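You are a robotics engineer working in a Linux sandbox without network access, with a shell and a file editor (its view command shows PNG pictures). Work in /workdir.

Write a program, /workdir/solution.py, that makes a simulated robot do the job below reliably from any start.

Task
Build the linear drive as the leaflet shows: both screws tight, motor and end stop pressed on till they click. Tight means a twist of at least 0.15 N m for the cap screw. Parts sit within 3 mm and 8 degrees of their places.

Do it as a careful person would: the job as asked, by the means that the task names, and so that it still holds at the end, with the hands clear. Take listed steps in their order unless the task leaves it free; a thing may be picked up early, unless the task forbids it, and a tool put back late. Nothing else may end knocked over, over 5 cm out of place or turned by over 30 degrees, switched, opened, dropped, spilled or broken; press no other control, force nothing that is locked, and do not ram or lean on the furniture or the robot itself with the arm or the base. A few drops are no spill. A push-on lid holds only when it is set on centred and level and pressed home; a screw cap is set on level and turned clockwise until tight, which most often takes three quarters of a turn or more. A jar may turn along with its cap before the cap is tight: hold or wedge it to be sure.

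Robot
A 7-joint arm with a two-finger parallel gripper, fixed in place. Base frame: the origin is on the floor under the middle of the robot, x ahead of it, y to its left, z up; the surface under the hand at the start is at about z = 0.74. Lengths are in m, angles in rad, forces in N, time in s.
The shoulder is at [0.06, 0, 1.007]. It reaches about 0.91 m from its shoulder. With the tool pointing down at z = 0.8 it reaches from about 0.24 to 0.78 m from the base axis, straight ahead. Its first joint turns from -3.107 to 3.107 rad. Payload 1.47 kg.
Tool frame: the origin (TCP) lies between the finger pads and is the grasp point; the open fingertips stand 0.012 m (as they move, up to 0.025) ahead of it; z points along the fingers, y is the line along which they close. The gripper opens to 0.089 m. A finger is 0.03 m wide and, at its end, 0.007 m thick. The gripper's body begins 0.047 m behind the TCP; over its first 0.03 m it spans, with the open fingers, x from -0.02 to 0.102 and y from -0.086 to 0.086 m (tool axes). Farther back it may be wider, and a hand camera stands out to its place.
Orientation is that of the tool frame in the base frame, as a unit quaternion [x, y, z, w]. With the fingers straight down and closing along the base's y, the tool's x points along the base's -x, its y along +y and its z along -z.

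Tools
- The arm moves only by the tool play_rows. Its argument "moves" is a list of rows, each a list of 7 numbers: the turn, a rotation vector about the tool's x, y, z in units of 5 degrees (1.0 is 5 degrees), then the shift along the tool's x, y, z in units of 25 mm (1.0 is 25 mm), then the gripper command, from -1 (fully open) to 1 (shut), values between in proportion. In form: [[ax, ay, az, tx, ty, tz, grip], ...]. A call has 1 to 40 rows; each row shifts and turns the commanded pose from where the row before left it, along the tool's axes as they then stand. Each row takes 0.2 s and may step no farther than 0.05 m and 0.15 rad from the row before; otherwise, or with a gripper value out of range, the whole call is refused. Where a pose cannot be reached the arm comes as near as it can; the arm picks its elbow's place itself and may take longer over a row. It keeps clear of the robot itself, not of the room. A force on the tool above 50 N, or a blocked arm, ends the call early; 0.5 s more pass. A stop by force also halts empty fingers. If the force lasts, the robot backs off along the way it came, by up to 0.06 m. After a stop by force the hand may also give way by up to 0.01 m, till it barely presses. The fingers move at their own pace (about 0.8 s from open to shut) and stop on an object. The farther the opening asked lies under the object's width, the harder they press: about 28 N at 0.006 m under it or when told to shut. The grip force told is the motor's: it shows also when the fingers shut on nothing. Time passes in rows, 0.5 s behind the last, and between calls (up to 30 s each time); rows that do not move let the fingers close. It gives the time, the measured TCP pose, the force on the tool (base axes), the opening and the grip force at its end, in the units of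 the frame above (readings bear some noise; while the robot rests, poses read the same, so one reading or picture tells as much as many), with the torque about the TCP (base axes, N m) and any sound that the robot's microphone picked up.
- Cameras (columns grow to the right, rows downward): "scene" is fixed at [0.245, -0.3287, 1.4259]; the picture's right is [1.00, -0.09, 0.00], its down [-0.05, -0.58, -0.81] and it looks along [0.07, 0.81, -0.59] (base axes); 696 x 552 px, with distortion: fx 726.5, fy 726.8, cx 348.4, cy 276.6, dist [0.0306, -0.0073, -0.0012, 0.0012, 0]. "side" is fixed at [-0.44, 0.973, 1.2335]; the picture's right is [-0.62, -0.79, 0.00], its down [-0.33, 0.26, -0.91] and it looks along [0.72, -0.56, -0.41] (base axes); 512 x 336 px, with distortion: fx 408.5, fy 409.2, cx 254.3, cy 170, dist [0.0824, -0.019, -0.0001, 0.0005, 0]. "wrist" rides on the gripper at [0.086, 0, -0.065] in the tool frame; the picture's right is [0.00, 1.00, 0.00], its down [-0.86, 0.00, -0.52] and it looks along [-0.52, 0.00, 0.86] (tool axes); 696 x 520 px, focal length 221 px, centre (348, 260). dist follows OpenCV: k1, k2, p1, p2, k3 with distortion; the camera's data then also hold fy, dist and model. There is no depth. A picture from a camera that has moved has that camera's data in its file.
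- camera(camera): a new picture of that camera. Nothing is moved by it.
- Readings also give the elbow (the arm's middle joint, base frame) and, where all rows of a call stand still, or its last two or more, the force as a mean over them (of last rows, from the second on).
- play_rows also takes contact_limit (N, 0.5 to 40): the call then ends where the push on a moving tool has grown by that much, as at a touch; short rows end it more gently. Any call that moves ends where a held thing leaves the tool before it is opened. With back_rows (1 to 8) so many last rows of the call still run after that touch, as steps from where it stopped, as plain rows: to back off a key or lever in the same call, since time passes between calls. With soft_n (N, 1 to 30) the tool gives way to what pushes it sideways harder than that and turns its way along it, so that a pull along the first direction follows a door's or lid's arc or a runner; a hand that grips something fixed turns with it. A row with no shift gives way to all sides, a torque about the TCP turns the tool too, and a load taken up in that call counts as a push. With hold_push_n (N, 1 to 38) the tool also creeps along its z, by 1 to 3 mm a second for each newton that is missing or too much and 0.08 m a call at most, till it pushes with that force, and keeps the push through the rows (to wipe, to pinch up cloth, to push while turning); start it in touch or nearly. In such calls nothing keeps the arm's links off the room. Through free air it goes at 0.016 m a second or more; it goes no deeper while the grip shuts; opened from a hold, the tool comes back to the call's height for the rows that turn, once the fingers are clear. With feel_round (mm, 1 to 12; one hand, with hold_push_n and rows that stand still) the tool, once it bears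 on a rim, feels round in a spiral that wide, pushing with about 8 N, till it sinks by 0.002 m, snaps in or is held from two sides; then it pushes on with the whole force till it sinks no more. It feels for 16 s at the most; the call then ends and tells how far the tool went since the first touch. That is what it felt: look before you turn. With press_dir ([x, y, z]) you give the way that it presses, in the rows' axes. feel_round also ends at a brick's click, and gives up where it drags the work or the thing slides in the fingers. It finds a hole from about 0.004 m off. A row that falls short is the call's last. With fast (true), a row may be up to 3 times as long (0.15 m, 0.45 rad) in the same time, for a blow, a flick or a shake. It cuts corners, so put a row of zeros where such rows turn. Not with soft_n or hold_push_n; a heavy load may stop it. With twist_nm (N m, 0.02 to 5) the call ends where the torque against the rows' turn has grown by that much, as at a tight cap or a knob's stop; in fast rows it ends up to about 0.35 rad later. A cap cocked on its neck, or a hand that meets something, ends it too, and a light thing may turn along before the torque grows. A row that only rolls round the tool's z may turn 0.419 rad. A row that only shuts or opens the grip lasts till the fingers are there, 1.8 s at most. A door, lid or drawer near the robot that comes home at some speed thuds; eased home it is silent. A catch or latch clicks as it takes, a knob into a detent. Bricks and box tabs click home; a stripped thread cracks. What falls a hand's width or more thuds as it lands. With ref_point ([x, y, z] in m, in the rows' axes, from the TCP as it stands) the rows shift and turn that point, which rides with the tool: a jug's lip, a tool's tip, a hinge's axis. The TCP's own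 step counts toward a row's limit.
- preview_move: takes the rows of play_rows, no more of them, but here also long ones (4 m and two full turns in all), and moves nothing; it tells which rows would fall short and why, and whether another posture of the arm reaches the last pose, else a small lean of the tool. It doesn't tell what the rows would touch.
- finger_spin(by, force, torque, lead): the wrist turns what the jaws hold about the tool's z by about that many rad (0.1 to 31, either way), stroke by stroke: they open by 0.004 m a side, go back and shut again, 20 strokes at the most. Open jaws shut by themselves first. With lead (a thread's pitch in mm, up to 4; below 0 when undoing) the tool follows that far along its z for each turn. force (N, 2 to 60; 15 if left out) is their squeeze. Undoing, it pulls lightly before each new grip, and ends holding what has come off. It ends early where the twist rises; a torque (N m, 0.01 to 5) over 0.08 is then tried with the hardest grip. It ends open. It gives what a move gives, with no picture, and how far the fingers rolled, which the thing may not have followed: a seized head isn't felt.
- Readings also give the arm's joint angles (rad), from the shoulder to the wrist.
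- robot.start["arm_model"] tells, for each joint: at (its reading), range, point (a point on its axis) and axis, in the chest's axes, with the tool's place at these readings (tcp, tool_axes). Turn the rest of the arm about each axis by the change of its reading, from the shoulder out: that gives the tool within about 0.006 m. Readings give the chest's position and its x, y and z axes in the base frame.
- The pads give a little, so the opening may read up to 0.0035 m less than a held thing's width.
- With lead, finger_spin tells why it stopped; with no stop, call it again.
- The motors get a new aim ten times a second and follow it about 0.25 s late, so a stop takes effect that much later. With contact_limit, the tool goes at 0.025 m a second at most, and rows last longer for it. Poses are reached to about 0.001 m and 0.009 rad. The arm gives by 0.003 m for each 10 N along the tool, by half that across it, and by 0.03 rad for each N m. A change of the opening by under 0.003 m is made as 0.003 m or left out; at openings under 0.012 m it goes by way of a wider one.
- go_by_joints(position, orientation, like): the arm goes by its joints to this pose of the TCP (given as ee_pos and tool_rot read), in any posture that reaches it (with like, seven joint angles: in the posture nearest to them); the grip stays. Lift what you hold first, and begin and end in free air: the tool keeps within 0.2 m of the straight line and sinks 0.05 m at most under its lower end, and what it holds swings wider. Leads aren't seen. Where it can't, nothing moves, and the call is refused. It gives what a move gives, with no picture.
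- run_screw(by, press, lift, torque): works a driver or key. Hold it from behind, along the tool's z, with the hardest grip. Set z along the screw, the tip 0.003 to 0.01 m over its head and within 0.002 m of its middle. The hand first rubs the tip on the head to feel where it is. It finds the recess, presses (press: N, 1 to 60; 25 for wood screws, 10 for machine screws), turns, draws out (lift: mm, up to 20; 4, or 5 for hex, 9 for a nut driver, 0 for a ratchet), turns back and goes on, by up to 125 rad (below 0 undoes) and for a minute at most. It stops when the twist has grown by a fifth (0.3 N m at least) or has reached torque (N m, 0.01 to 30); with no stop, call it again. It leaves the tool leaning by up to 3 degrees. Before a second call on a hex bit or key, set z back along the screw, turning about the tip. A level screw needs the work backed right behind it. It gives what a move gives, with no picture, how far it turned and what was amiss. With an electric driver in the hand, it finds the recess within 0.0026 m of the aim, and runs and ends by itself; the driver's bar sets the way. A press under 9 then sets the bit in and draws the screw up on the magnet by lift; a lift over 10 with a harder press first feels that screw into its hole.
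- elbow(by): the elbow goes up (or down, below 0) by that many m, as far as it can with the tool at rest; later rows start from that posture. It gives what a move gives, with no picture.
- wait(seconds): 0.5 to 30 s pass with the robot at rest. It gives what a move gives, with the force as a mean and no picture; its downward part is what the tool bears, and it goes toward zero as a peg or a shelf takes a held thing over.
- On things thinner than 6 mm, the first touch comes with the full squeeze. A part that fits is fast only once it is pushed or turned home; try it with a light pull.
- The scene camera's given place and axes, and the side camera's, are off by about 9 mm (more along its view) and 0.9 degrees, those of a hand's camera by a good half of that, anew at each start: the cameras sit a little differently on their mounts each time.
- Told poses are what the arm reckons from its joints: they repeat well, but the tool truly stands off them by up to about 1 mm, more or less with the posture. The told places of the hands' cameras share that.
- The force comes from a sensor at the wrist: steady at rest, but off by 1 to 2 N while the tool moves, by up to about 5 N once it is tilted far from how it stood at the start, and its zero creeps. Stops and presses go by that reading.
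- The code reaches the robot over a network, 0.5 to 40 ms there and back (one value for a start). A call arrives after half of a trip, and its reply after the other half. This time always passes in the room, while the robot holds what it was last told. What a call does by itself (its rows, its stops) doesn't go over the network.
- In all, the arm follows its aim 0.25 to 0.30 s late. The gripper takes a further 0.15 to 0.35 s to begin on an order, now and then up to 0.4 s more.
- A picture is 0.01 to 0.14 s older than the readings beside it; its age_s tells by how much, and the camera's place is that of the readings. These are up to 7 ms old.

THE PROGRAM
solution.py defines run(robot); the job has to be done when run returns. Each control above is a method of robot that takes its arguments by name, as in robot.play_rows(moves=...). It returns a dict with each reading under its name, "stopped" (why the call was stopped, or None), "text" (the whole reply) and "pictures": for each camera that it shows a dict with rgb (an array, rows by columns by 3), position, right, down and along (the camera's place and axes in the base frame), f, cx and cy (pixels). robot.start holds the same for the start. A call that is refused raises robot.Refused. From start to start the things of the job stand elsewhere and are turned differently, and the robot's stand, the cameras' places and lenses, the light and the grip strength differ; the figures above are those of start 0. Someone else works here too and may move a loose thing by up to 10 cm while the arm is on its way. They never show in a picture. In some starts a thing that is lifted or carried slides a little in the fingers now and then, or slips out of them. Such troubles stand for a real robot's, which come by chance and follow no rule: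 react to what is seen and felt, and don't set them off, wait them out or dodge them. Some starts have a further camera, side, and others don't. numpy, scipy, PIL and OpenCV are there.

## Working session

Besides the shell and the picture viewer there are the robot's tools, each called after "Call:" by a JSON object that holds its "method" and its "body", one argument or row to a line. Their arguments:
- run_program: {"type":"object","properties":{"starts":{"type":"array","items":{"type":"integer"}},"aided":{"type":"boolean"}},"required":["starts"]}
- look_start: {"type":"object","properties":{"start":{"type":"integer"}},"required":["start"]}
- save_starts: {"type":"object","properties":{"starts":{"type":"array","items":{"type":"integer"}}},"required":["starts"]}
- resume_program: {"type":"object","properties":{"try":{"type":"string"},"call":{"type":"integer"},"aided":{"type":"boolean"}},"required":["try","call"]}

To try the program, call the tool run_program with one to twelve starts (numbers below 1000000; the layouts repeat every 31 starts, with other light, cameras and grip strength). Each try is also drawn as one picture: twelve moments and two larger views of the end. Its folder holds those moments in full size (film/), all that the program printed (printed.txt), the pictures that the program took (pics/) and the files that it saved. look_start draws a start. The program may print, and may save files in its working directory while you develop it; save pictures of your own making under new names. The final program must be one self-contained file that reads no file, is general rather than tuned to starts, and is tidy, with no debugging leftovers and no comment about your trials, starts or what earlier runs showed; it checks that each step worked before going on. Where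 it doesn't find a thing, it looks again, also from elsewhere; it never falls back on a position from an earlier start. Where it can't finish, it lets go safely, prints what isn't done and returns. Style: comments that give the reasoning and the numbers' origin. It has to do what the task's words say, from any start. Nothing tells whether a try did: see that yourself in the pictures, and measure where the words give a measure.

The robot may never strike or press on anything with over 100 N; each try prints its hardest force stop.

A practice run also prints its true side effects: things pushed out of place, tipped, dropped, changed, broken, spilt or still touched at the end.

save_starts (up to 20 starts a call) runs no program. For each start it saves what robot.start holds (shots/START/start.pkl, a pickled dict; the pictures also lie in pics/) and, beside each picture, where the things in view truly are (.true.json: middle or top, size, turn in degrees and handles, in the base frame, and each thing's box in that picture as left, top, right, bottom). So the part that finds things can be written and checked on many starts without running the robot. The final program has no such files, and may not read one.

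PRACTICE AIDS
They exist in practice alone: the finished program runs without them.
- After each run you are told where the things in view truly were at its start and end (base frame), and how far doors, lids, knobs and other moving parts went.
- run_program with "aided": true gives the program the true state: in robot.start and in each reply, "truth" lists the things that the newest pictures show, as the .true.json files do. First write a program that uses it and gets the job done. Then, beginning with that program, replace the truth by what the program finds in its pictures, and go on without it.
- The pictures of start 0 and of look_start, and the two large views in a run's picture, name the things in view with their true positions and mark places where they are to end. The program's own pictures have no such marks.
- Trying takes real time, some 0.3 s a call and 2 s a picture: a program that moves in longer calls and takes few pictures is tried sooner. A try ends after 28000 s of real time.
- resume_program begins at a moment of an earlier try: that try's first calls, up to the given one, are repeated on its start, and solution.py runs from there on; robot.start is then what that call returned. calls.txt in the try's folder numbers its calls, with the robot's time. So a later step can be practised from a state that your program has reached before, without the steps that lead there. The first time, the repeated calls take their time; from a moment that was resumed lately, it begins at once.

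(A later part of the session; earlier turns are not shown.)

```bash
cd /workdir && cat src/f_work.py
```

```text
# ---------------------------------------------------------------- fetching parts, and mending mishaps

# Where parts can be held to move them out of a tight spot or to set them upright again.
PINCHES = {
    "black bearing": [Pinch(35, 0, 11)],
    "gear": [Pinch(33.8, 12, 23, (12.5, np.inf)), Pinch(74, 0, 12)],
    "pinion": [Pinch(19.6, 12, 24, (12.5, np.inf)), Pinch(39, 0, 12)],
    "spindle": [Pinch(16, 74, 86, (62, np.inf)), Pinch(16, 110, 150, (62, np.inf))],    # its weight acts at 80
    "cover": [Pinch(51.4, 5, 15, (5.5, np.inf), x=SPINDLE_AXIS), Pinch(44.6, 5, 11, (5.5, np.inf), x=PINION_AXIS)],
    "screw": [Pinch(13, 13, 21)],
    "key": [Pinch(18, 89, 105, yaws=(0, 180)), Pinch(76, 92, 102, yaws=(90, 270)), Pinch(6.4, 55, 80, (45, 85))],
    "orange bearing": [Pinch(42, 0, 12)],
    "ring": [Pinch(46, 0, 10)],
    "half nut": [Pinch(30, 0, 24, yaws=(0, 180), x=1.5), Pinch(14.9, 0, 24, yaws=(90, 270), x=7.5)],
    "carriage": [Pinch(40, 0, 33), Pinch(40, 23, 33, (22.3, np.inf)), Pinch(55, 13, 21, yaws=(0, 180))],
    "motor": [Pinch(37.2, 32, 60, (25, np.inf))],
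    "end stop": [Pinch(26, 0, 16)],
}
# Parts that would topple on the bench go into a socket: its stand, x, floor and depth in mm.
SOCKETS = {"spindle": ("spindle stand", 0, 5, 42), "key": ("key stand", 0, 4, 40),
           "motor": ("spindle stand", 70, 7.5, 16)}
SQUAT = ("black bearing", "orange bearing", "ring", "gear", "pinion", "end stop")      # these drop flat from 30 degrees
# A round of pictures: the camera's place in the housing's frame, yaw from the arm's bearing, lean.
ROUND = [(-0.3, -0.15, 70, 15), (-0.3, 0.08, 0, 25), (-0.1, 0.1, 20, 25), (-0.1, -0.12, 110, 0), (0, -0.02, 0, 25),
         (0.1, -0.12, -110, 0), (0.1, 0.1, -20, 25), (0.3, 0.08, 0, 25), (0.3, -0.15, -70, 15), (0, -0.17, 0, 30)]
# What is tried when a part catches: two rings of offsets, a little over an aim's step apart; turns to either side,
# enough to cover the 60 degrees of a hexagon; and shifts along the pads, for a long part that has swung between them.
NUDGES = [np.zeros(3)] + [radius * MM * heading(angle) for radius, count in ((0.9, 5), (1.8, 7))
                          for angle in np.arange(count) * 4 * np.pi / count + radius]
TWISTS = [0, *np.outer(range(1, 8), [1, -1]).ravel()]
SLIDES = np.outer([2.2, 4.4, 6.6, 8.8], [MM, -MM]).ravel()
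SPINDLE_FOOT = TABLE + 0.012


class Seat:
    """Where a part may go: places in the frame of a base thing, and how it gets in, in mm, degrees and N.

    It comes down from rise over them, meets its mate at entry, and goes on with at most that push till it is short
    of them. A part with teeth or flats is turned in steps of twist if it catches. A threaded one passes the spindle.
    """

    def __init__(self, base, places, entry, rise=0, short=0, push=5, twist=0, threaded=False, play=4.5, slack=2.7):
        self.base, self.places, self.push, self.twist, self.threaded = base, places, push, twist * DEG, threaded
        self.play, self.slack = play * MM, slack * MM           # how far aside and how high a seated part may seem
        self.entry, self.rise, self.short = entry * MM, max(rise, entry + 12) * MM, short * MM

    @property
    def goals(self):
        return self.base.pose @ self.places

    def holds(self, thing):
        """Whether a thing sits here."""
        off = inv(self.goals) @ thing.pose
        turned = abs(yaw_of(off)).min() if thing.shape.period > 1 else 0
        return (norm(off[0, :2, 3]) < self.play and abs(off[0, 2, 3]) < self.slack
                and max(tilt_of(off[0]), turned) < self.play / 0.04)


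class Work(Bench):
    """Finds parts, takes them to their seats, and puts right what goes wrong on the way."""

    def __init__(self, robot):
        super().__init__(robot)
        self.housing = self.guide = None            # the guide is what the assembly's place is read from
        self.built = []
        self.lean = np.zeros(3)                     # how far the built-in spindle's axis strays for each m of height
        self.matches = []                           # what close looks have shown of the thing sought, with scores
        self.hints = []                             # poses that the thing in the hand may drop into
        self.failed = []                            # tool poses of grips that led to nothing
        self.moving = []                            # parts that were moved out of the way for the present one

    def the(self, name):
        return next(thing for thing in self.things if thing.name == name)

    def add(self, thing, fixed=False):
        thing.fixed = fixed
        self.things.append(thing)
        return thing

    def persist(self, attempt, count=24):
        """Call attempt till it gives something, each time with an empty hand and all things where they are known."""
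        reason, self.failed = "nothing helped", []
        for _ in range(count):
            try:
                if self.arm.laden:
                    self.put_aside()
                elif self.held:                     # it has slipped, and the fingers may have shut on the spindle
                    self.strayed.insert(0, self.let_go())
                while self.strayed:
                    self.look_again(self.strayed[0])
                if result := attempt():
                    return result
            except Trouble as trouble:
                print(f"Trying again: {trouble}.")
                reason = trouble
        raise Stuck(reason)

    # -- finding parts

    def high_view(self, place, turn, lean):
        """A shot from high over a place, or as near to it as the arm reaches; none if it can't."""
        bearing = self.arm.bearing(place)
        tool = tool_pose((0, 0, 1.0), bearing + turn * DEG, lean * DEG)
        places = place - np.outer(np.arange(12) * 0.02, heading(bearing))
        tools = shifted(tool, (places - apply(tool, self.mount[:3, 3])) * [1, 1, 0])
        cost, joints = self.rate(tools, self.arm.width + MM, 0)
        best = np.argmax(np.isfinite(cost))
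        with contextlib.suppress(Trouble):
            if np.isfinite(cost[best]):
                self.travel(tools[best], joints[best])
                return [self.shoot()]
        return []

    def look_round(self, aside=0.0):
        """Shots of the whole bench, from its nearer end on; aside shifts them all toward the robot and outward."""
        ends = [apply(self.housing.pose, (x, y, 0)) for x, y, *_ in (ROUND[0], ROUND[-2])]
        order = ROUND[::1 if np.argmin(norm(ends - self.arm.pose[:3, 3], axis=1)) == 0 else -1]
        return [shot for x, y, turn, lean in order
                for shot in self.high_view(apply(self.housing.pose, (x * (1 + 5 * aside), y - aside, 0)), turn, lean)]

    def look_closely(self, guess, likely=False):
        """The thing at about the place of this guess, however it lies; none if near shots don't show it there."""
        size = guess.shape.size
        self.add(guess, True)                       # to keep the hand off it
        shots = self.views(guess.middle, max(0.16, 1.25 * size), 3, (-20, 0, 20, 45), skip=[guess])
        self.things.remove(guess)
        if shots:
            search = Search(guess.name, shots, self.things, guess.middle, max(0.015, size / 3), self.top)
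            score, found = search.closely(guess.pose)
            score += 0.2 * (likely or guess.name == "spindle")  # a thread blurs the edges
            self.socket(found)
            self.matches.append((score, found))
            found.checked = score > SURE - 0.05
            return found if found.checked else None

    def socket(self, thing):
        """If a thing's top is over its socket, it leans there about its foot, which pictures hardly show."""
        for seat in self.resting_places(thing) if thing.name in SOCKETS else ():
            foot, length = seat.goals[0, :3, 3], UP * thing.shape.high[2]
            axis = apply(thing.pose, length) - foot
            if norm(axis - length) < 0.015:
                yaw = yaw_of(seat.base.pose) + wrap(yaw_of(thing.pose) - yaw_of(seat.base.pose), np.pi)
                thing.pose = pose(foot, np.cross(UP, unit(axis))) @ upright((0, 0, 0), yaw)

    def seek(self, name, shots, centre, radius, tilts=(0, 90, 180)):
        """The thing in these shots, if they show it. All but sure matches on the bare bench get a closer look."""
        matches = Search(name, shots, self.things, centre, radius, self.top).roughly(stances(name, tilts))
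        matches.sort(key=lambda match: 0.2 * (norm((match[1].middle - centre)[:2]) / radius) ** 2 - match[0])
        for score, guess in matches[:3]:
            if score > SURE and guess.upright and guess.bottom < TABLE + MM and 180 not in tilts:
                settle(guess, shots, self.things, 2 * MM, spin=guess.shape.size < 0.1)
                return guess
            if score > 0.6 and (found := self.look_closely(guess, score > 1)):
                return found

    def find(self, name, looks):
        """Take these looks in turn till one shows the thing. Dark on dark scores little, so in the end the best fair
        match will do: the fingers will tell if it is wrong."""
        self.matches = [(0.85, None)]
        found = next(filter(None, (look() for look in looks)), None) or max(self.matches, key=lambda pair: pair[0])[1]
        if not found:
            raise Stuck(f"the {name} is nowhere to be seen")
        return found

    def look_again(self, thing):
        """Find a thing that has been moved or has fallen: where it may have dropped in, near by, then all round."""
        arm, last, name = self.arm, np.r_[thing.middle[:2], TABLE + 0.02], thing.name
        self.strayed.remove(thing)
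        self.things.remove(thing)
        arm.rise(max(TABLE + thing.shape.size + 0.04 - arm.pose[2, 3], 0.03), 0.01, contact_limit=10)
        hints = [hint for hint in self.hints if norm((apply(hint, thing.shape.middle) - last)[:2]) < 0.03]
        reach = 0.22 + 0.6 * thing.shape.size
        below = [Search(name, [], self.things, last, 0).rested(np.eye(4), last[None] + by)[0]
                 for by in (0, *0.035 * heading(np.arange(4) * np.pi / 2))]
        tries = [*[functools.partial(self.look_closely, Thing(name, hint)) for hint in hints],
                 lambda: self.seek(name, self.views(last, reach, 2, (25, 5)), last, 0.2),
                 lambda: self.look_closely(Thing(name, below[0])),      # white on metal, say, shows only by its edges
                 lambda: self.seek(name, self.look_round(), last, 0.6),
                 *[functools.partial(self.look_closely, Thing(name, where)) for where in below[1:]],
                 lambda: self.seek(name, self.look_round(0.06), last, 0.9)]
        found = self.find(name, tries)
        thing.pose, thing.checked, self.hints = found.pose, found.checked, []
        self.things.append(thing)

    def align(self, shots):
        """The housing has a millimetre of play in its nest: follow it, and with it all that is built in."""
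        seen = Thing(self.guide.name, self.guide.pose)
        others = self.others(self.guide) + ([Thing(self.held.name, self.arm.pose @ self.hold)] if self.held else [])
        share, count = fit(seen, shots, others, 1.5 * MM)
        change = seen.pose @ inv(self.guide.pose)
        if share > 0.5 and count > 100 and norm(seen.middle - self.guide.middle) < 2.5 * MM:
            for thing in self.built:
                thing.pose = change @ thing.pose

    # -- planning

    def plan(self, thing, choices, seat, then=0.0):
        """The cheapest Way to take a thing to a seat with one of these Grips, or None; then is each place's toll."""
        best, goals = None, shifted(seat.goals, UP * seat.short)
        for (slack, dislike), grip in itertools.product([(SLACK, 0), (SLACK / 2, 1.5)], choices):
            if len(grip.tools) and not (best and best.cost < 2 + dislike):
                tools, opening = thing.pose @ grip.tools, grip.width + slack
                take, take_joints = self.rate(tools, opening, 0.05, [thing])
                take += dislike + grip.dislike + sum(norm(tools - failed, axis=(1, 2)) < 0.6 for failed in self.failed)
                ways = [way for way in np.argsort(take)[:40] if np.isfinite(take[way])]
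                if ways:
                    put, put_joints = self.rate(goals[:, None] @ grip.tools[ways], opening, seat.rise, [thing])
                    cost = put + take[ways] + np.c_[then] + 0.08 * abs(put_joints - take_joints[ways]).max(2)
                    place, i = np.unravel_index(np.argmin(cost), cost.shape)
                    if cost[place, i] < (best.cost if best else np.inf):
                        best = Way(cost[place, i], grip.width, opening, grip.tools[ways[i]], place,
                                   take_joints[ways[i]], put_joints[place, i])
        return best

    def suited(self, thing, choices, seat, count):
        """Of these Grips, the best few with which the hand has room at a seat."""
        goals, found = shifted(seat.goals, UP * seat.short)[:, None], []
        for width, tools, dislike in (grip for grip in choices if len(grip.tools)):
            cost = self.rate(goals @ tools, width + SLACK, seat.rise, [thing])[0].min(0) + dislike
            if best := [way for way in np.argsort(cost)[:count] if np.isfinite(cost[way])]:
                found.append(Grips(width, tools[best], cost[best]))
        return found

    def resting_places(self, thing, tilt=0.0, roll=0.0):
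        """Seats to leave a thing at, so tilted and rolled: its socket, or spots with room round them, well in reach."""
        if thing.name in SOCKETS and not tilt:
            stand, x, floor, depth = SOCKETS[thing.name]
            # The key goes back as it stood; once it has fallen, there is no telling its handle's ends apart.
            yaws = YAWS if thing.name != "key" else YAWS[::12 if tilt_of(thing.pose) > 1 else 24]
            return [Seat(self.the(stand), upright(np.array([x, 0, floor]) * MM, yaws * DEG), depth,
                         play=10, slack=depth / 4)]
        spots = apply(self.housing.pose, grid(np.arange(-0.44, 0.45, 0.02), np.arange(-0.24, 0.17, 0.02), [0]))
        reach = norm((spots - self.arm.pivots[0])[:, :2], axis=1)
        room = distance(self.others(thing), spots + UP * 3 * MM, 0.2) - thing.shape.size / 2
        worth = (np.minimum(room, 0.07) - 0.3 * abs(reach - 0.5) - 0.03 * norm(spots - thing.middle, axis=1)
                 + np.minimum(inside(self.top, spots), 0.12))
        chosen = []
        for i in np.argsort(-worth):
            if room[i] > 0.015 and len(chosen) < 6 and all(norm(spots[i] - other) > 0.06 for other in chosen):
                chosen.append(spots[i])
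        axis = unit(np.cross(thing.pose[:3, 2], UP) + 1e-3 * thing.pose[:3, 1])     # its high side stays high
        stance = Thing(thing.name, pose(turn=axis * (tilt_of(thing.pose) - tilt)) @ thing.pose @ pose(turn=UP * roll))
        places = upright((0, 0, 0), YAWS * DEG) @ shifted(stance.pose, -np.r_[stance.middle[:2], stance.bottom])
        return [Seat(Thing("nest", pose(spot)), places, 20, slack=20) for spot in chosen]    # any touch is the bench

    def shift(self, thing, wanted=()):
        """Set a thing down elsewhere, upright or nearer to that, and so that one of the wanted Grips can take it."""
        tilt = tilt_of(thing.pose)
        if thing.shape.period < 1 and tilt > 6 * DEG:           # of a round thing, call the high side x
            thing.pose = thing.pose @ upright((0, 0, 0), np.arctan2(thing.pose[2, 1], thing.pose[2, 0]))
        pinches, on_its_face = PINCHES[thing.name], thing.name == "half nut" and thing.pose[2, 0] > 0.8
        stages = [(True, 0.0, 0.0, pinches), (thing.name in SQUAT and tilt > 45 * DEG, 30 * DEG, 0.0, pinches),
                  (tilt > 115 * DEG, 90 * DEG, 0.0, pinches),
                  (tilt > 150 * DEG, 120 * DEG, 0.0, pinches),                  # from there it topples onto its side
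                  *[(on_its_face, tilt, roll * DEG, cages(thing)) for roll in (90, -90)],     # it rolls onto its back
                  (tilt > 6 * DEG, min(tilt, 100 * DEG), 0.0, pinches),         # at least into the open, as it lies
                  (tilt > 6 * DEG, tilt, 0.0, cages(thing))]
        for _, lean, roll, pinches in (stage for stage in stages if stage[0]):
            seats = self.resting_places(thing, lean, roll)
            choices = [pinch.grips(thing, seats[0].goals[0]) for pinch in pinches] if seats else []
            for seat in seats:
                then = np.min([(self.rate(seat.goals[:, None] @ grip.tools, grip.width + SLACK, 0.05, [thing])[0]
                                + grip.dislike).min(1) for grip in wanted], 0) if wanted else 0.0
                if way := self.plan(thing, choices, seat, then):
                    self.fetch(thing, way, seat)
                    self.place(way, seat)
                    if tilt > 6 * DEG:              # it may have toppled or rolled
                        self.strayed.append(thing)
                    return
            wanted = self.suited(thing, choices, seats[0], 40) if seats and not lean and thing.name not in SQUAT else ()
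        self.clear_way(thing, [Grips(grip.width, thing.pose @ grip.tools, 0) for grip in choices], 0.05)

    def clear_way(self, thing, choices, rise):
        """Move a loose part aside that keeps the hand from all of these poses; they are Grips in the base frame."""
        loose = [t for t in self.others(thing) if not t.fixed and t.name not in ("key", "spindle")]
        for width, tools, _ in choices:
            cost = self.rate(tools, width + SLACK, rise, [thing, *loose])[0] if len(tools) else [np.inf]
            for other in loose if np.isfinite(cost).any() else ():
                rest = [t for t in loose if t is not other]
                if np.isinf(self.rate(tools[[np.argmin(cost)]], width + SLACK, rise, [thing, *rest])[0][0]):
                    if other not in self.moving:
                        self.moving.append(other)
                        return self.shift(other)
        self.lose(thing, f"the hand has no room for the {thing.name}")

    # -- moving parts

    def fetch(self, thing, way, seat):
        self.failed.append(thing.pose @ way.tool)
        self.hints = [thing.pose]
        self.pick(thing, way)
        self.hints.append(seat.goals[way.place])

    def place(self, way, seat, finish=None):
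        """Take the held part to a seat and leave it there; gives the shots taken as the hand withdraws."""
        arm = self.arm
        self.travel(shifted(seat.goals[way.place] @ inv(self.hold), UP * seat.rise), way.put)
        shot = self.check_hold()
        if seat.base is self.housing:
            self.align([shot])
        self.insert(seat, way.place)
        self.held.fixed = bool(finish and finish())
        self.let_go()
        shots = [self.shoot()]
        arm.rise(max(seat.rise, 0.04) + 0.01, 5 * MM, contact_limit=8)
        return shots + [self.shoot()]

    def hover(self, tools, opening, rise, parts, dislike=0.0):
        """Bring the empty fingers, that far open, to rise over the best of these poses at built-in parts; gives it."""
        cost, joints = self.rate(tools, opening, rise, parts)
        if np.isinf(cost).all():
            self.clear_way(parts[0], [Grips(opening - SLACK, tools, 0)], rise)
            raise Trouble(f"the hand had no room at the {parts[0].name}")
        best = np.argmin(cost + dislike)
        self.arm.grip(opening)
        self.travel(shifted(tools[best], UP * rise), joints[best])
        self.expect(self.arm.home_in(shifted(tools[best], UP * rise)))
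        return tools[best]

    def put_aside(self):
        """Set the held part down, upright or as it lay. It may be caught somewhere, so it is first drawn up."""
        self.arm.rise(0.03, 0.01, contact_limit=10)
        self.check_hold()
        for seat in self.resting_places(self.held) + self.resting_places(self.held, tilt_of(self.held.pose) + 1e-6):
            cost, joints = self.rate(seat.goals @ inv(self.hold), self.opening, seat.rise)
            if np.isfinite(cost).any():
                best = np.argmin(cost + 0.08 * abs(joints - self.arm.joints).max(1))
                self.hints, thing = [seat.goals[best]], self.held
                self.place(Way(0, 0, 0, None, best, None, joints[best]), seat)
                self.strayed.append(thing)
                return
        raise Stuck(f"there is no room to set the {self.held.name} down")

    def insert(self, seat, place):
        """Lower the held part into a seat by feel. If it catches, it is lifted off and tried a little differently."""
        arm, goal = self.arm, seat.goals[place]
        along = heading(yaw_of(goal @ inv(self.hold)))
        nudges = [NUDGES[0], *np.outer(SLIDES, along), *NUDGES[1:]] if seat.entry > 0.03 else NUDGES

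        def tool(height):
            lean = self.lean * (goal[2, 3] + height - SPINDLE_FOOT) * (seat.threaded and height > slow)
            turned = goal @ upright((0, 0, 0), TWISTS[twist] * seat.twist)
            return shifted(turned, UP * height + nudges[nudge] + lean) @ inv(self.hold)

        def height_now():
            return (arm.pose @ self.hold)[2, 3] - goal[2, 3]

        slow, end, nudge, twist = seat.entry + 4 * MM, seat.short - (1.5 * MM if seat.short else seat.slack), 0, 0
        while nudge < len(nudges) and twist < len(TWISTS):
            self.expect(arm.home_in(tool(height_now()), self.hold[:3, 3], contact_limit=12))
            if height_now() < slow + 2 * MM or not (arm.line(tool(slow), 5 * MM, contact_limit=4)
                                                    or arm.home_in(tool(slow), self.hold[:3, 3], contact_limit=6)):
                arm.rise(end - height_now(), MM if seat.push < 4 else 2 * MM, contact_limit=seat.push)
            if height_now() >= seat.short + seat.slack:
                self.check_hold()
            if height_now() < seat.short + seat.slack:
                return
            if seat.twist and 0.015 < height_now() < seat.entry - 6 * MM:       # in its bore, but the flats don't meet
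                twist += 1
            else:
                nudge += 1
                twist = nudge % 5 if seat.entry < 0.02 else twist
            self.expect(arm.rise(3 * MM))
        raise Trouble(f"the {self.held.name} won't go home")

    def inspect(self, thing, seat, shots):
        """Whether these shots show a part in its seat; if they don't, it is looked for."""
        self.align(shots)
        tries = [Thing(thing.name, shifted(thing.pose, UP * high * MM)) for high in (0, 4)]
        shares = [fit(seen, shots, self.others(thing), 2 * MM, free=(1, 1, 1, 0, 0, thing.shape.period > 0))[0]
                  for seen in tries]
        share, seen = shares[0], tries[int(shares[1] > shares[0] + 0.05)]
        if share > 0.45 and seat.holds(seen) and thing not in self.strayed:
            return True
        self.strayed = [thing, *(other for other in self.strayed if other is not thing)]
        self.hints = [thing.pose]
        self.look_again(thing)
        return thing.checked and seat.holds(thing)

    def install(self, name, seat, choices, midway=None, finish=None):
        """Fetch a part with one of these Grips and leave it in a seat.

        midway and finish are done while it is held; finish tells whether the part is known to be home.
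        """
        def attempt():
            loose = [t for t in self.things if t.name == name and not t.fixed]
            for thing in loose if not midway else ():
                if thing.checked and seat.holds(thing):         # it has slipped right into place
                    return thing
            ways = [self.plan(t, choices, seat) if tilt_of(t.pose) < 6 * DEG else None for t in loose]
            thing, way = min(zip(loose, ways), key=lambda pair: pair[1].cost if pair[1] else 99 + tilt_of(pair[0].pose))
            if not way:
                return self.prepare(thing, choices, seat)
            self.fetch(thing, way, seat)
            if midway:
                midway()
            shots = self.place(way, seat, finish)
            thing.pose = shifted(thing.pose, UP * (seat.goals[0, 2, 3] - thing.pose[2, 3]))
            return (thing.fixed or self.inspect(thing, seat, shots)) and thing

        self.moving = []
        thing = self.persist(attempt)
        thing.pose, thing.fixed = seat.goals[np.argmin(abs(yaw_of(inv(seat.goals) @ thing.pose)))], True
        self.built += [thing] * (seat.base is self.housing)
        return thing

    def prepare(self, thing, choices, seat):
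        """No grip suits both where a part is and its seat: make room at the seat, or move the part."""
        if wanted := self.suited(thing, choices, seat, 6):
            self.shift(thing, wanted)
        else:
            goals = shifted(seat.goals, UP * seat.short)[:, None]
            self.clear_way(thing, [Grips(g.width, (goals @ g.tools).reshape(-1, 4, 4), 0) for g in choices], seat.rise)
```

```bash
cd /workdir && cat src/g_job.py
```

```text
# ---------------------------------------------------------------- the job

OVER_SPINDLE = (-38, -30, -46)      # leans at which the spindle passes behind the hand
# How each part is held to build it in; a second entry is a second choice.
GRIPS = {
    "black bearing": [grips(35, 6, (0, 12, -12), bite=2)],
    "gear": [grips(33.8, 14, (0, 15, 30, -15), bite=2)],
    "pinion": [grips(19.6, 17, (0, 12, -12), bite=2)],
    "spindle": [grips(16, 142, (0, 15, 30))],
    "cover": [grips(44.6, 5.7, (0,), (-39, 39), x=PINION_AXIS, ahead=26)],
    "screw": [grips(13, 13.8, (0, 15, 30, -15), bite=2)],
    "key": [grips(18, 80, (0,), (0, 180))],
    "orange bearing": [grips(42, 3, OVER_SPINDLE, bite=0.7)],
    "ring": [grips(46, 1.5, OVER_SPINDLE)],
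    "far half nut": [grips(30, 3, OVER_SPINDLE, (180,), ahead=9),
                     grips(29, 3, OVER_SPINDLE, (162, 198), ahead=9, dislike=1.5)],
    "near half nut": [grips(30, 3, OVER_SPINDLE, (0,), ahead=20),
                      grips(29, 3, OVER_SPINDLE, (-18, 18), ahead=20, dislike=1.5)],
    "carriage": [grips(40, 23, OVER_SPINDLE, bite=2)],
    "motor": [grips(37.2, 50, (0, -15, -30, 15))],
    "end stop": [grips(26, 5, (0, 15, 30, -15, -30))],
}
# Plain and big parts are looked for first, so that their colours can't be taken for another part's.
LOOSE = ("cover", "gear", "motor", "ring", "carriage", "pinion", "end stop", "orange bearing", "black bearing",
         "half nut", "half nut", "screw", "screw")
SPINDLE_TOP, DOWEL_TOP = 192, 55                    # mm over the bench
STROKE = 306 * DEG                                  # five flats of the key and its play; the wrist has 350 degrees
TORQUE = 0.3                                        # N m: twice what the task calls tight


class Job(Work):
    """The steps of the leaflet. Seats are in the housing's frame: x toward the pinion, z from the bench."""

    def seat(self, x, y, z, entry, yaws=YAWS, **how):
        rise = (SPINDLE_TOP + 8 if how.get("threaded") else DOWEL_TOP + 12) - z
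        return Seat(self.housing, upright(np.array([x, y, z]) * MM, np.array(yaws) * DEG), entry, rise, **how)

    def build_in(self, name, *place, **how):
        return self.install(name, self.seat(*place, **how), GRIPS[name])

    # -- finding everything

    def find_housing(self):
        """The housing and a shot from over it. The leaflet can look much like it, so two shots have to agree."""
        pictures, shoulder = self.robot.start["pictures"], self.arm.pivots[0]
        bearing = self.arm.bearing(self.arm.pose[:3, 3])
        sweep = (shoulder + 0.42 * heading(bearing + turn) for turn in itertools.cycle((0, 0.6, -0.6, 1.2, -1.2)))

        def matches(shots):
            return Search("housing in its nest", shots, [], shoulder, 0.8).roughly() if shots else []

        first = (matches([self.shoot(pictures["wrist"])])
                 + matches([Shot(pictures["scene"], camera_pose(pictures["scene"]), np.eye(4))]))
        place = max((guess.middle for _, guess in first), default=None,
                    key=lambda place: sum(score ** 2 for score, other in first if norm(other.middle - place) < 0.04))
        for _ in range(10):
            place = next(sweep) if place is None else place
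            shots = self.high_view(place, 0, 25)
            found = next((guess for score, guess in matches(shots) if score > 0.9), None)
            if found and norm(found.middle - place) < 0.07:
                return Thing("housing", found.pose), shots
            place = found and found.middle
        raise Stuck("the housing is nowhere to be seen")

    def survey(self):
        self.arm.grip(0)
        housing, shots = self.find_housing()
        self.housing = self.guide = housing
        shots += self.look_round()
        self.mount = calibrate(housing, shots, [], 0.016)
        self.top = bench_top(shots, housing.middle)
        self.built = [self.add(housing, True)]
        self.add(Thing("nest", housing.pose), True)
        facing = [upright((0, 0, 0), yaw_of(housing.pose) + turn * DEG) for turn in range(-30, 31, 6)]
        behind = apply(housing.pose, (0, 0.3, 0))
        for score, leaflet in Search("leaflet", shots, self.things, behind, 0.3).roughly(facing)[:1]:
            if score > 0.7:
                self.add(leaflet, True)
        for name in ("key", "spindle"):
            stand, _, floor, _ = SOCKETS[name]
            stand = self.add(self.locate(stand, shots), True)
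            self.add(Thing(name, shifted(stand.pose, UP * floor * MM)))
        self.floor = TABLE + 0.06                   # about as high as the motor, till all parts are known
        for name in LOOSE:
            self.add(self.locate(name, shots))
        self.floor = TABLE
        # Near and slanted shots tell a shift of the camera from a turn of it.
        close = self.views(apply(housing.pose, (0, 0, 0.046)), 0.15, 6, (5, 35, -25))
        self.mount = calibrate(housing, close + shots, self.others(housing), 3 * MM)
        for thing in self.others(housing):
            if thing.name in LOOSE or "stand" in thing.name:
                settle(thing, close + shots, self.others(thing), 2 * MM)

    def locate(self, name, shots):
        centre = self.housing.middle
        return self.find(name, [lambda: self.seek(name, shots, centre, 0.6, (0, 80) if name == "screw" else (0,)),
                                lambda: self.seek(name, self.look_round(0.06), centre, 0.8),
                                lambda: self.seek(name, self.views(centre, 0.24, 4), centre, 0.25)])

    # -- the steps

    def gears(self):
        gear = self.build_in("gear", SPINDLE_AXIS, 0, 22, 3)
        self.measure_gear(gear, 2)
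        # A gap of the pinion must meet the gear's nearest tooth; the gear has twice as many.
        local = inv(self.housing.pose) @ gear.pose
        tooth = wrap(yaw_of(local), np.pi / 14) + local[1, 3] / 0.035
        self.build_in("pinion", PINION_AXIS, 0, 22, 12, (np.arange(14) + 0.5) * 360 / 14 - 2 * tooth / DEG, twist=5)

    def measure_gear(self, gear, count):
        """The gear lies loose in its pocket till the spindle is in."""
        shots = self.views(gear.middle, 0.14, count, (20, 5), skip=[gear])
        self.align(shots)
        settle(gear, shots, self.others(gear), 3 * MM)
        return shots

    def spindle(self):
        gear = self.the("gear")
        shots = self.measure_gear(gear, 3)
        hub = Thing("gear hub", gear.pose)
        settle(hub, shots, self.others(gear), MM, spin=True)
        flats = yaw_of(inv(self.housing.pose) @ hub.pose) / DEG
        self.build_in("spindle", SPINDLE_AXIS, 0, 12, 34, flats + np.arange(0, 360, 60), twist=4.2, push=3, slack=7.5)
        self.measure_spindle()

    def measure_spindle(self):
        """Till the upper bearing is in, the spindle leans by a degree or so about its foot."""
        spindle = self.the("spindle")
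        shots = self.views(apply(spindle.pose, (0, 0, 0.15)), 0.2, 2, (5, 20), skip=[spindle])
        self.align(shots)
        foot = spindle.pose[:3, 3]
        seen = Thing("spindle", pose(foot, np.cross(UP, self.lean)))
        fit(seen, shots, self.others(spindle), 4 * MM, free=(1, 1, 0, 1, 1, 0))
        self.lean = unit(apply(seen.pose, (0, 0, 0.18)) - foot) * [1, 1, 0]

    def cover(self):
        self.guide = self.build_in("cover", 0, 0, 46.7, 8, [0], twist=0.6, threaded=True)

    def screws(self):
        loose = [thing for thing in self.built if thing.name == "screw"]

        def tighten_all():
            hold = self.hold
            while loose:
                self.tighten(loose[0], hold)
                loose.pop(0)

        self.install("key", self.resting_places(self.the("key"))[0], GRIPS["key"], tighten_all)
        self.measure_spindle()

    def tighten(self, screw, hold):
        """Run a screw down with the held key, in strokes of the wrist. It goes down by 7 mm, 1.25 mm for each turn.

        A key that rests on the head drags a loose screw along, and drops 4.5 mm into it when the flats meet. The
        push is light: rubbing it about, as run_screw does, would swing this long key in the fingers.
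        """
        arm, home = self.arm, self.housing.pose[2, 3] + 0.060
        head = apply(screw.pose, (0, 0, 0.021))
        start = tool_pose((0, 0, 0), arm.bearing(head) + STROKE / 2)

        def tip():
            return apply(arm.pose, self.hold[:3, 3])

        def over(place):
            return shifted(start, place - apply(start, self.hold[:3, 3]))

        def roll(angle, rows, **options):
            return arm.play([[0, 0, angle / rows / (5 * DEG), 0, 0, 0]] * rows + [np.zeros(6)],
                            ref_point=self.hold[:3, 3].tolist(), **options)

        def turn(angle, rows):
            return "torque" in (roll(angle, rows, hold_push_n=5, twist_nm=TORQUE) or "")

        self.travel(over(head + UP * 0.032), self.rate(over(head)[None], arm.width, 0.03)[1][0])
        self.hints = [shifted(arm.pose @ self.hold, -UP * 0.035)]
        self.align([self.check_hold()])
        head = aim = apply(screw.pose, (0, 0, 0.021))
        last, misses = np.inf, 0
        for _ in range(20):                         # seven strokes do it if the key is in for all of them
            if norm((self.hold - hold)[:3, 3]) > 6 * MM or misses > 7:          # its stand will set it straight again
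                break
            self.expect(arm.home_in(over(aim + UP * 3 * MM + NUDGES[misses]), self.hold[:3, 3], contact_limit=8))
            arm.rise(-0.02, 2 * MM, contact_limit=3)
            touched = tip()
            # Near home it turns slowly, as a stop takes effect late. The hand then springs back: try the twist again.
            stopped = turn(STROKE, 27 if min(last, touched[2]) < home + 1.5 * MM else 13) and turn(0.36, 12)
            ended = tip()
            roll(-3 * DEG, 1)                       # the key sticks as long as it bears on the flats
            arm.rise(head[2] + 3 * MM - ended[2], 4 * MM)
            self.check_hold()
            if stopped and ended[2] < home - MM and norm((ended - head)[:2]) < 4 * MM:
                screw.pose = shifted(screw.pose, UP * (home - head[2]))
                return
            misses, last = misses + (ended[2] > last - 0.3 * MM), ended[2]
            if touched[2] - 3 * MM > last > home - 6.5 * MM and norm((ended - head)[:2]) < 3 * MM:     # it dropped in
                aim, misses = np.r_[ended[:2], head[2]], 0
            roll(wrap(-yaw_of(inv(start) @ arm.pose) + STROKE / 2) - STROKE / 2, 14)
        raise Trouble("the key has slid in the fingers or misses the screw, which is not tight")

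    def orange_bearing(self):
        """It is set on lightly, as a hard touch on the spindle's shoulder would cock it, and let go before the pads
        meet the cover. It may then stay on the cover's rim, 5 mm high: the fingertips rub it round till it sinks."""
        arm = self.arm
        bearing = self.build_in("orange bearing", SPINDLE_AXIS, 0, 56, 17, short=3, push=3, threaded=True, slack=7)
        _, tools, dislike = grips(32, 12, OVER_SPINDLE, ahead=0)
        spiral = np.diff(heading(np.arange(37) * np.pi / 6) * np.linspace(0, 3 * MM, 37)[:, None], axis=0)
        pushes = itertools.count(9, 4)

        def press():
            home = self.hover(bearing.pose @ tools, 0.032, 0.135, [bearing], dislike)
            arm.line(shifted(home, UP * 0.012), 5 * MM, contact_limit=4)
            arm.line(shifted(home, -UP * 3 * MM), MM, contact_limit=6)
            if 2 * MM < (arm.pose - home)[2, 3] < 0.012:
                arm.bear_down(next(pushes), spiral)
            high = (arm.pose - home)[2, 3]
            arm.rise(0.135, 5 * MM, contact_limit=8)
            if abs(high) > 2 * MM:
                raise Trouble("the orange bearing is not home")
            return True

        self.persist(press, 4)
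        self.lean = np.zeros(3)

    def half_nuts(self):
        """Each is set on the ring a little off the thread, where the fingers have room; then both are squeezed on."""
        sides, nuts = {90: (4, "far half nut"), -90: (-2, "near half nut")}, {}

        def seat(yaw, off):
            return self.seat(SPINDLE_AXIS, off, 78, 2, [yaw], threaded=True, play=10)

        def attempt():
            for yaw, (off, grip) in sides.items():
                if yaw not in nuts:
                    nuts[yaw] = self.install("half nut", seat(yaw, off), GRIPS[grip])
            shut, shots = self.squeeze(list(nuts.values()))
            for yaw, nut in list(nuts.items()):
                if shut:
                    nut.pose = seat(yaw, 0).goals[0]
                elif not self.inspect(nut, seat(yaw, sides[yaw][0]), shots):
                    nut.fixed = False
                    self.built.remove(nuts.pop(yaw))
            return shut

        self.persist(attempt, 4)

    def squeeze(self, nuts):
        """Close the fingers round both half nuts; tells whether these then measure their 30 mm, and gives shots."""
        arm, centre = self.arm, self.seat(SPINDLE_AXIS, 0, 78, 2, [0]).goals[0]
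        tools = centre @ grips(30, 2, OVER_SPINDLE, (0, 180, 15, -15, 165, 195)).tools
        tool, shut = self.hover(tools, 0.052, 0.12, nuts, np.repeat([0, 1], [6, 12])), False
        if not arm.line(tool, 5 * MM, contact_limit=4):
            for allowed in (3 * DEG, 4.5 * DEG, 6 * DEG):       # they may turn as they close; the task allows 8
                for opening in (0.038, 0.032, 0.024):
                    arm.grip(opening)
                shut = 0.027 < arm.width < 0.031
                turn = np.clip(seam(self.shoot(), centre), -0.2, 0.2) if shut else 0
                if abs(turn) > allowed:
                    arm.line(centre @ upright((0, 0, 0), -turn) @ inv(centre) @ arm.pose, contact_limit=12)
                arm.grip(0.04)
                if abs(turn) <= allowed or arm.line(tool, contact_limit=4):
                    break
        shots = [self.shoot()]
        arm.rise(0.12, 5 * MM, contact_limit=8)
        return shut, shots + [self.shoot()]

    def press_on(self, name, seat, force):
        """Set a part on and press it till its catch is heard: in the fingers, and if they slide, with their tips."""
        arm = self.arm

        def press(force):
            for push in (force, force + 6):
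                if "snap" not in arm.heard:
                    arm.bear_down(push, np.zeros((15, 3)))
            arm.bear_down(1, np.zeros((10, 3)))
            return "snap" in arm.heard

        def with_tips():
            top = apply(part.pose, (0, 0, part.shape.high[2])) + UP * seat.short
            self.hover(tool_pose(top + UP * (fingertip(0) + 2 * MM), YAWS * DEG), MM, 0.015, [part])
            arm.rise(-0.019 - seat.short, 2 * MM, contact_limit=4)
            clicked = press(30)
            arm.rise(0.04)
            if not clicked:
                raise Trouble(f"the {name} has not clicked")
            return True

        arm.heard = ""
        part = self.install(name, seat, GRIPS[name], finish=lambda: press(force))
        if "snap" not in arm.heard:
            self.persist(with_tips, 3)

    def steps(self):
        on_spindle = functools.partial(self.build_in, threaded=True)
        return {
            "finding the parts": self.survey,
            "the black bearing": lambda: self.build_in("black bearing", SPINDLE_AXIS, 0, 11, 5),
            "the gears": self.gears,
            "the spindle": self.spindle,
            "the cover": self.cover,
            "setting in the screws": lambda: [self.build_in("screw", *hole, 46, 6) for hole in SCREW_HOLES],
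            "tightening the screws": self.screws,
            "the orange bearing": self.orange_bearing,
            "the ring": lambda: on_spindle("ring", SPINDLE_AXIS, 0, 68, 5, push=10),
            "the half nuts": self.half_nuts,
            "the carriage": lambda: on_spindle("carriage", SPINDLE_AXIS, 0, 78, 26, (0, 180), slack=5.5),
            "the motor": lambda: self.press_on("motor", self.seat(PINION_AXIS, 0, 37, 15, short=1, slack=3.3), 25),
            "the end stop": lambda: self.press_on(
                "end stop", self.seat(SPINDLE_AXIS, 0, 179, 13, short=10, threaded=True), 20),
        }

    def give_up(self):
        """Set down what the hand holds, if need be just where it is, and draw the hand up."""
            if self.arm.laden:
                self.put_aside()
        with contextlib.suppress(Trouble):
            if self.arm.laden:
                self.arm.rise(TABLE - self.lowest(self.arm.pose), 8 * MM, contact_limit=4)
        if self.held:
            self.let_go()
        self.arm.rise(max(1.0 - self.arm.pose[2, 3], 0.0), 0.01, contact_limit=10)


def run(robot):
    job = Job(robot)
    steps = job.steps()
    for name, step in list(steps.items()):
        try:
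            step()
        except Exception as reason:                 # whatever it is, the hand must let go safely
            print(f"Stopped: {reason}. Not done: {', '.join(steps)}.")
            job.give_up()
            return
        del steps[name]
    print("The linear drive is built.")
```

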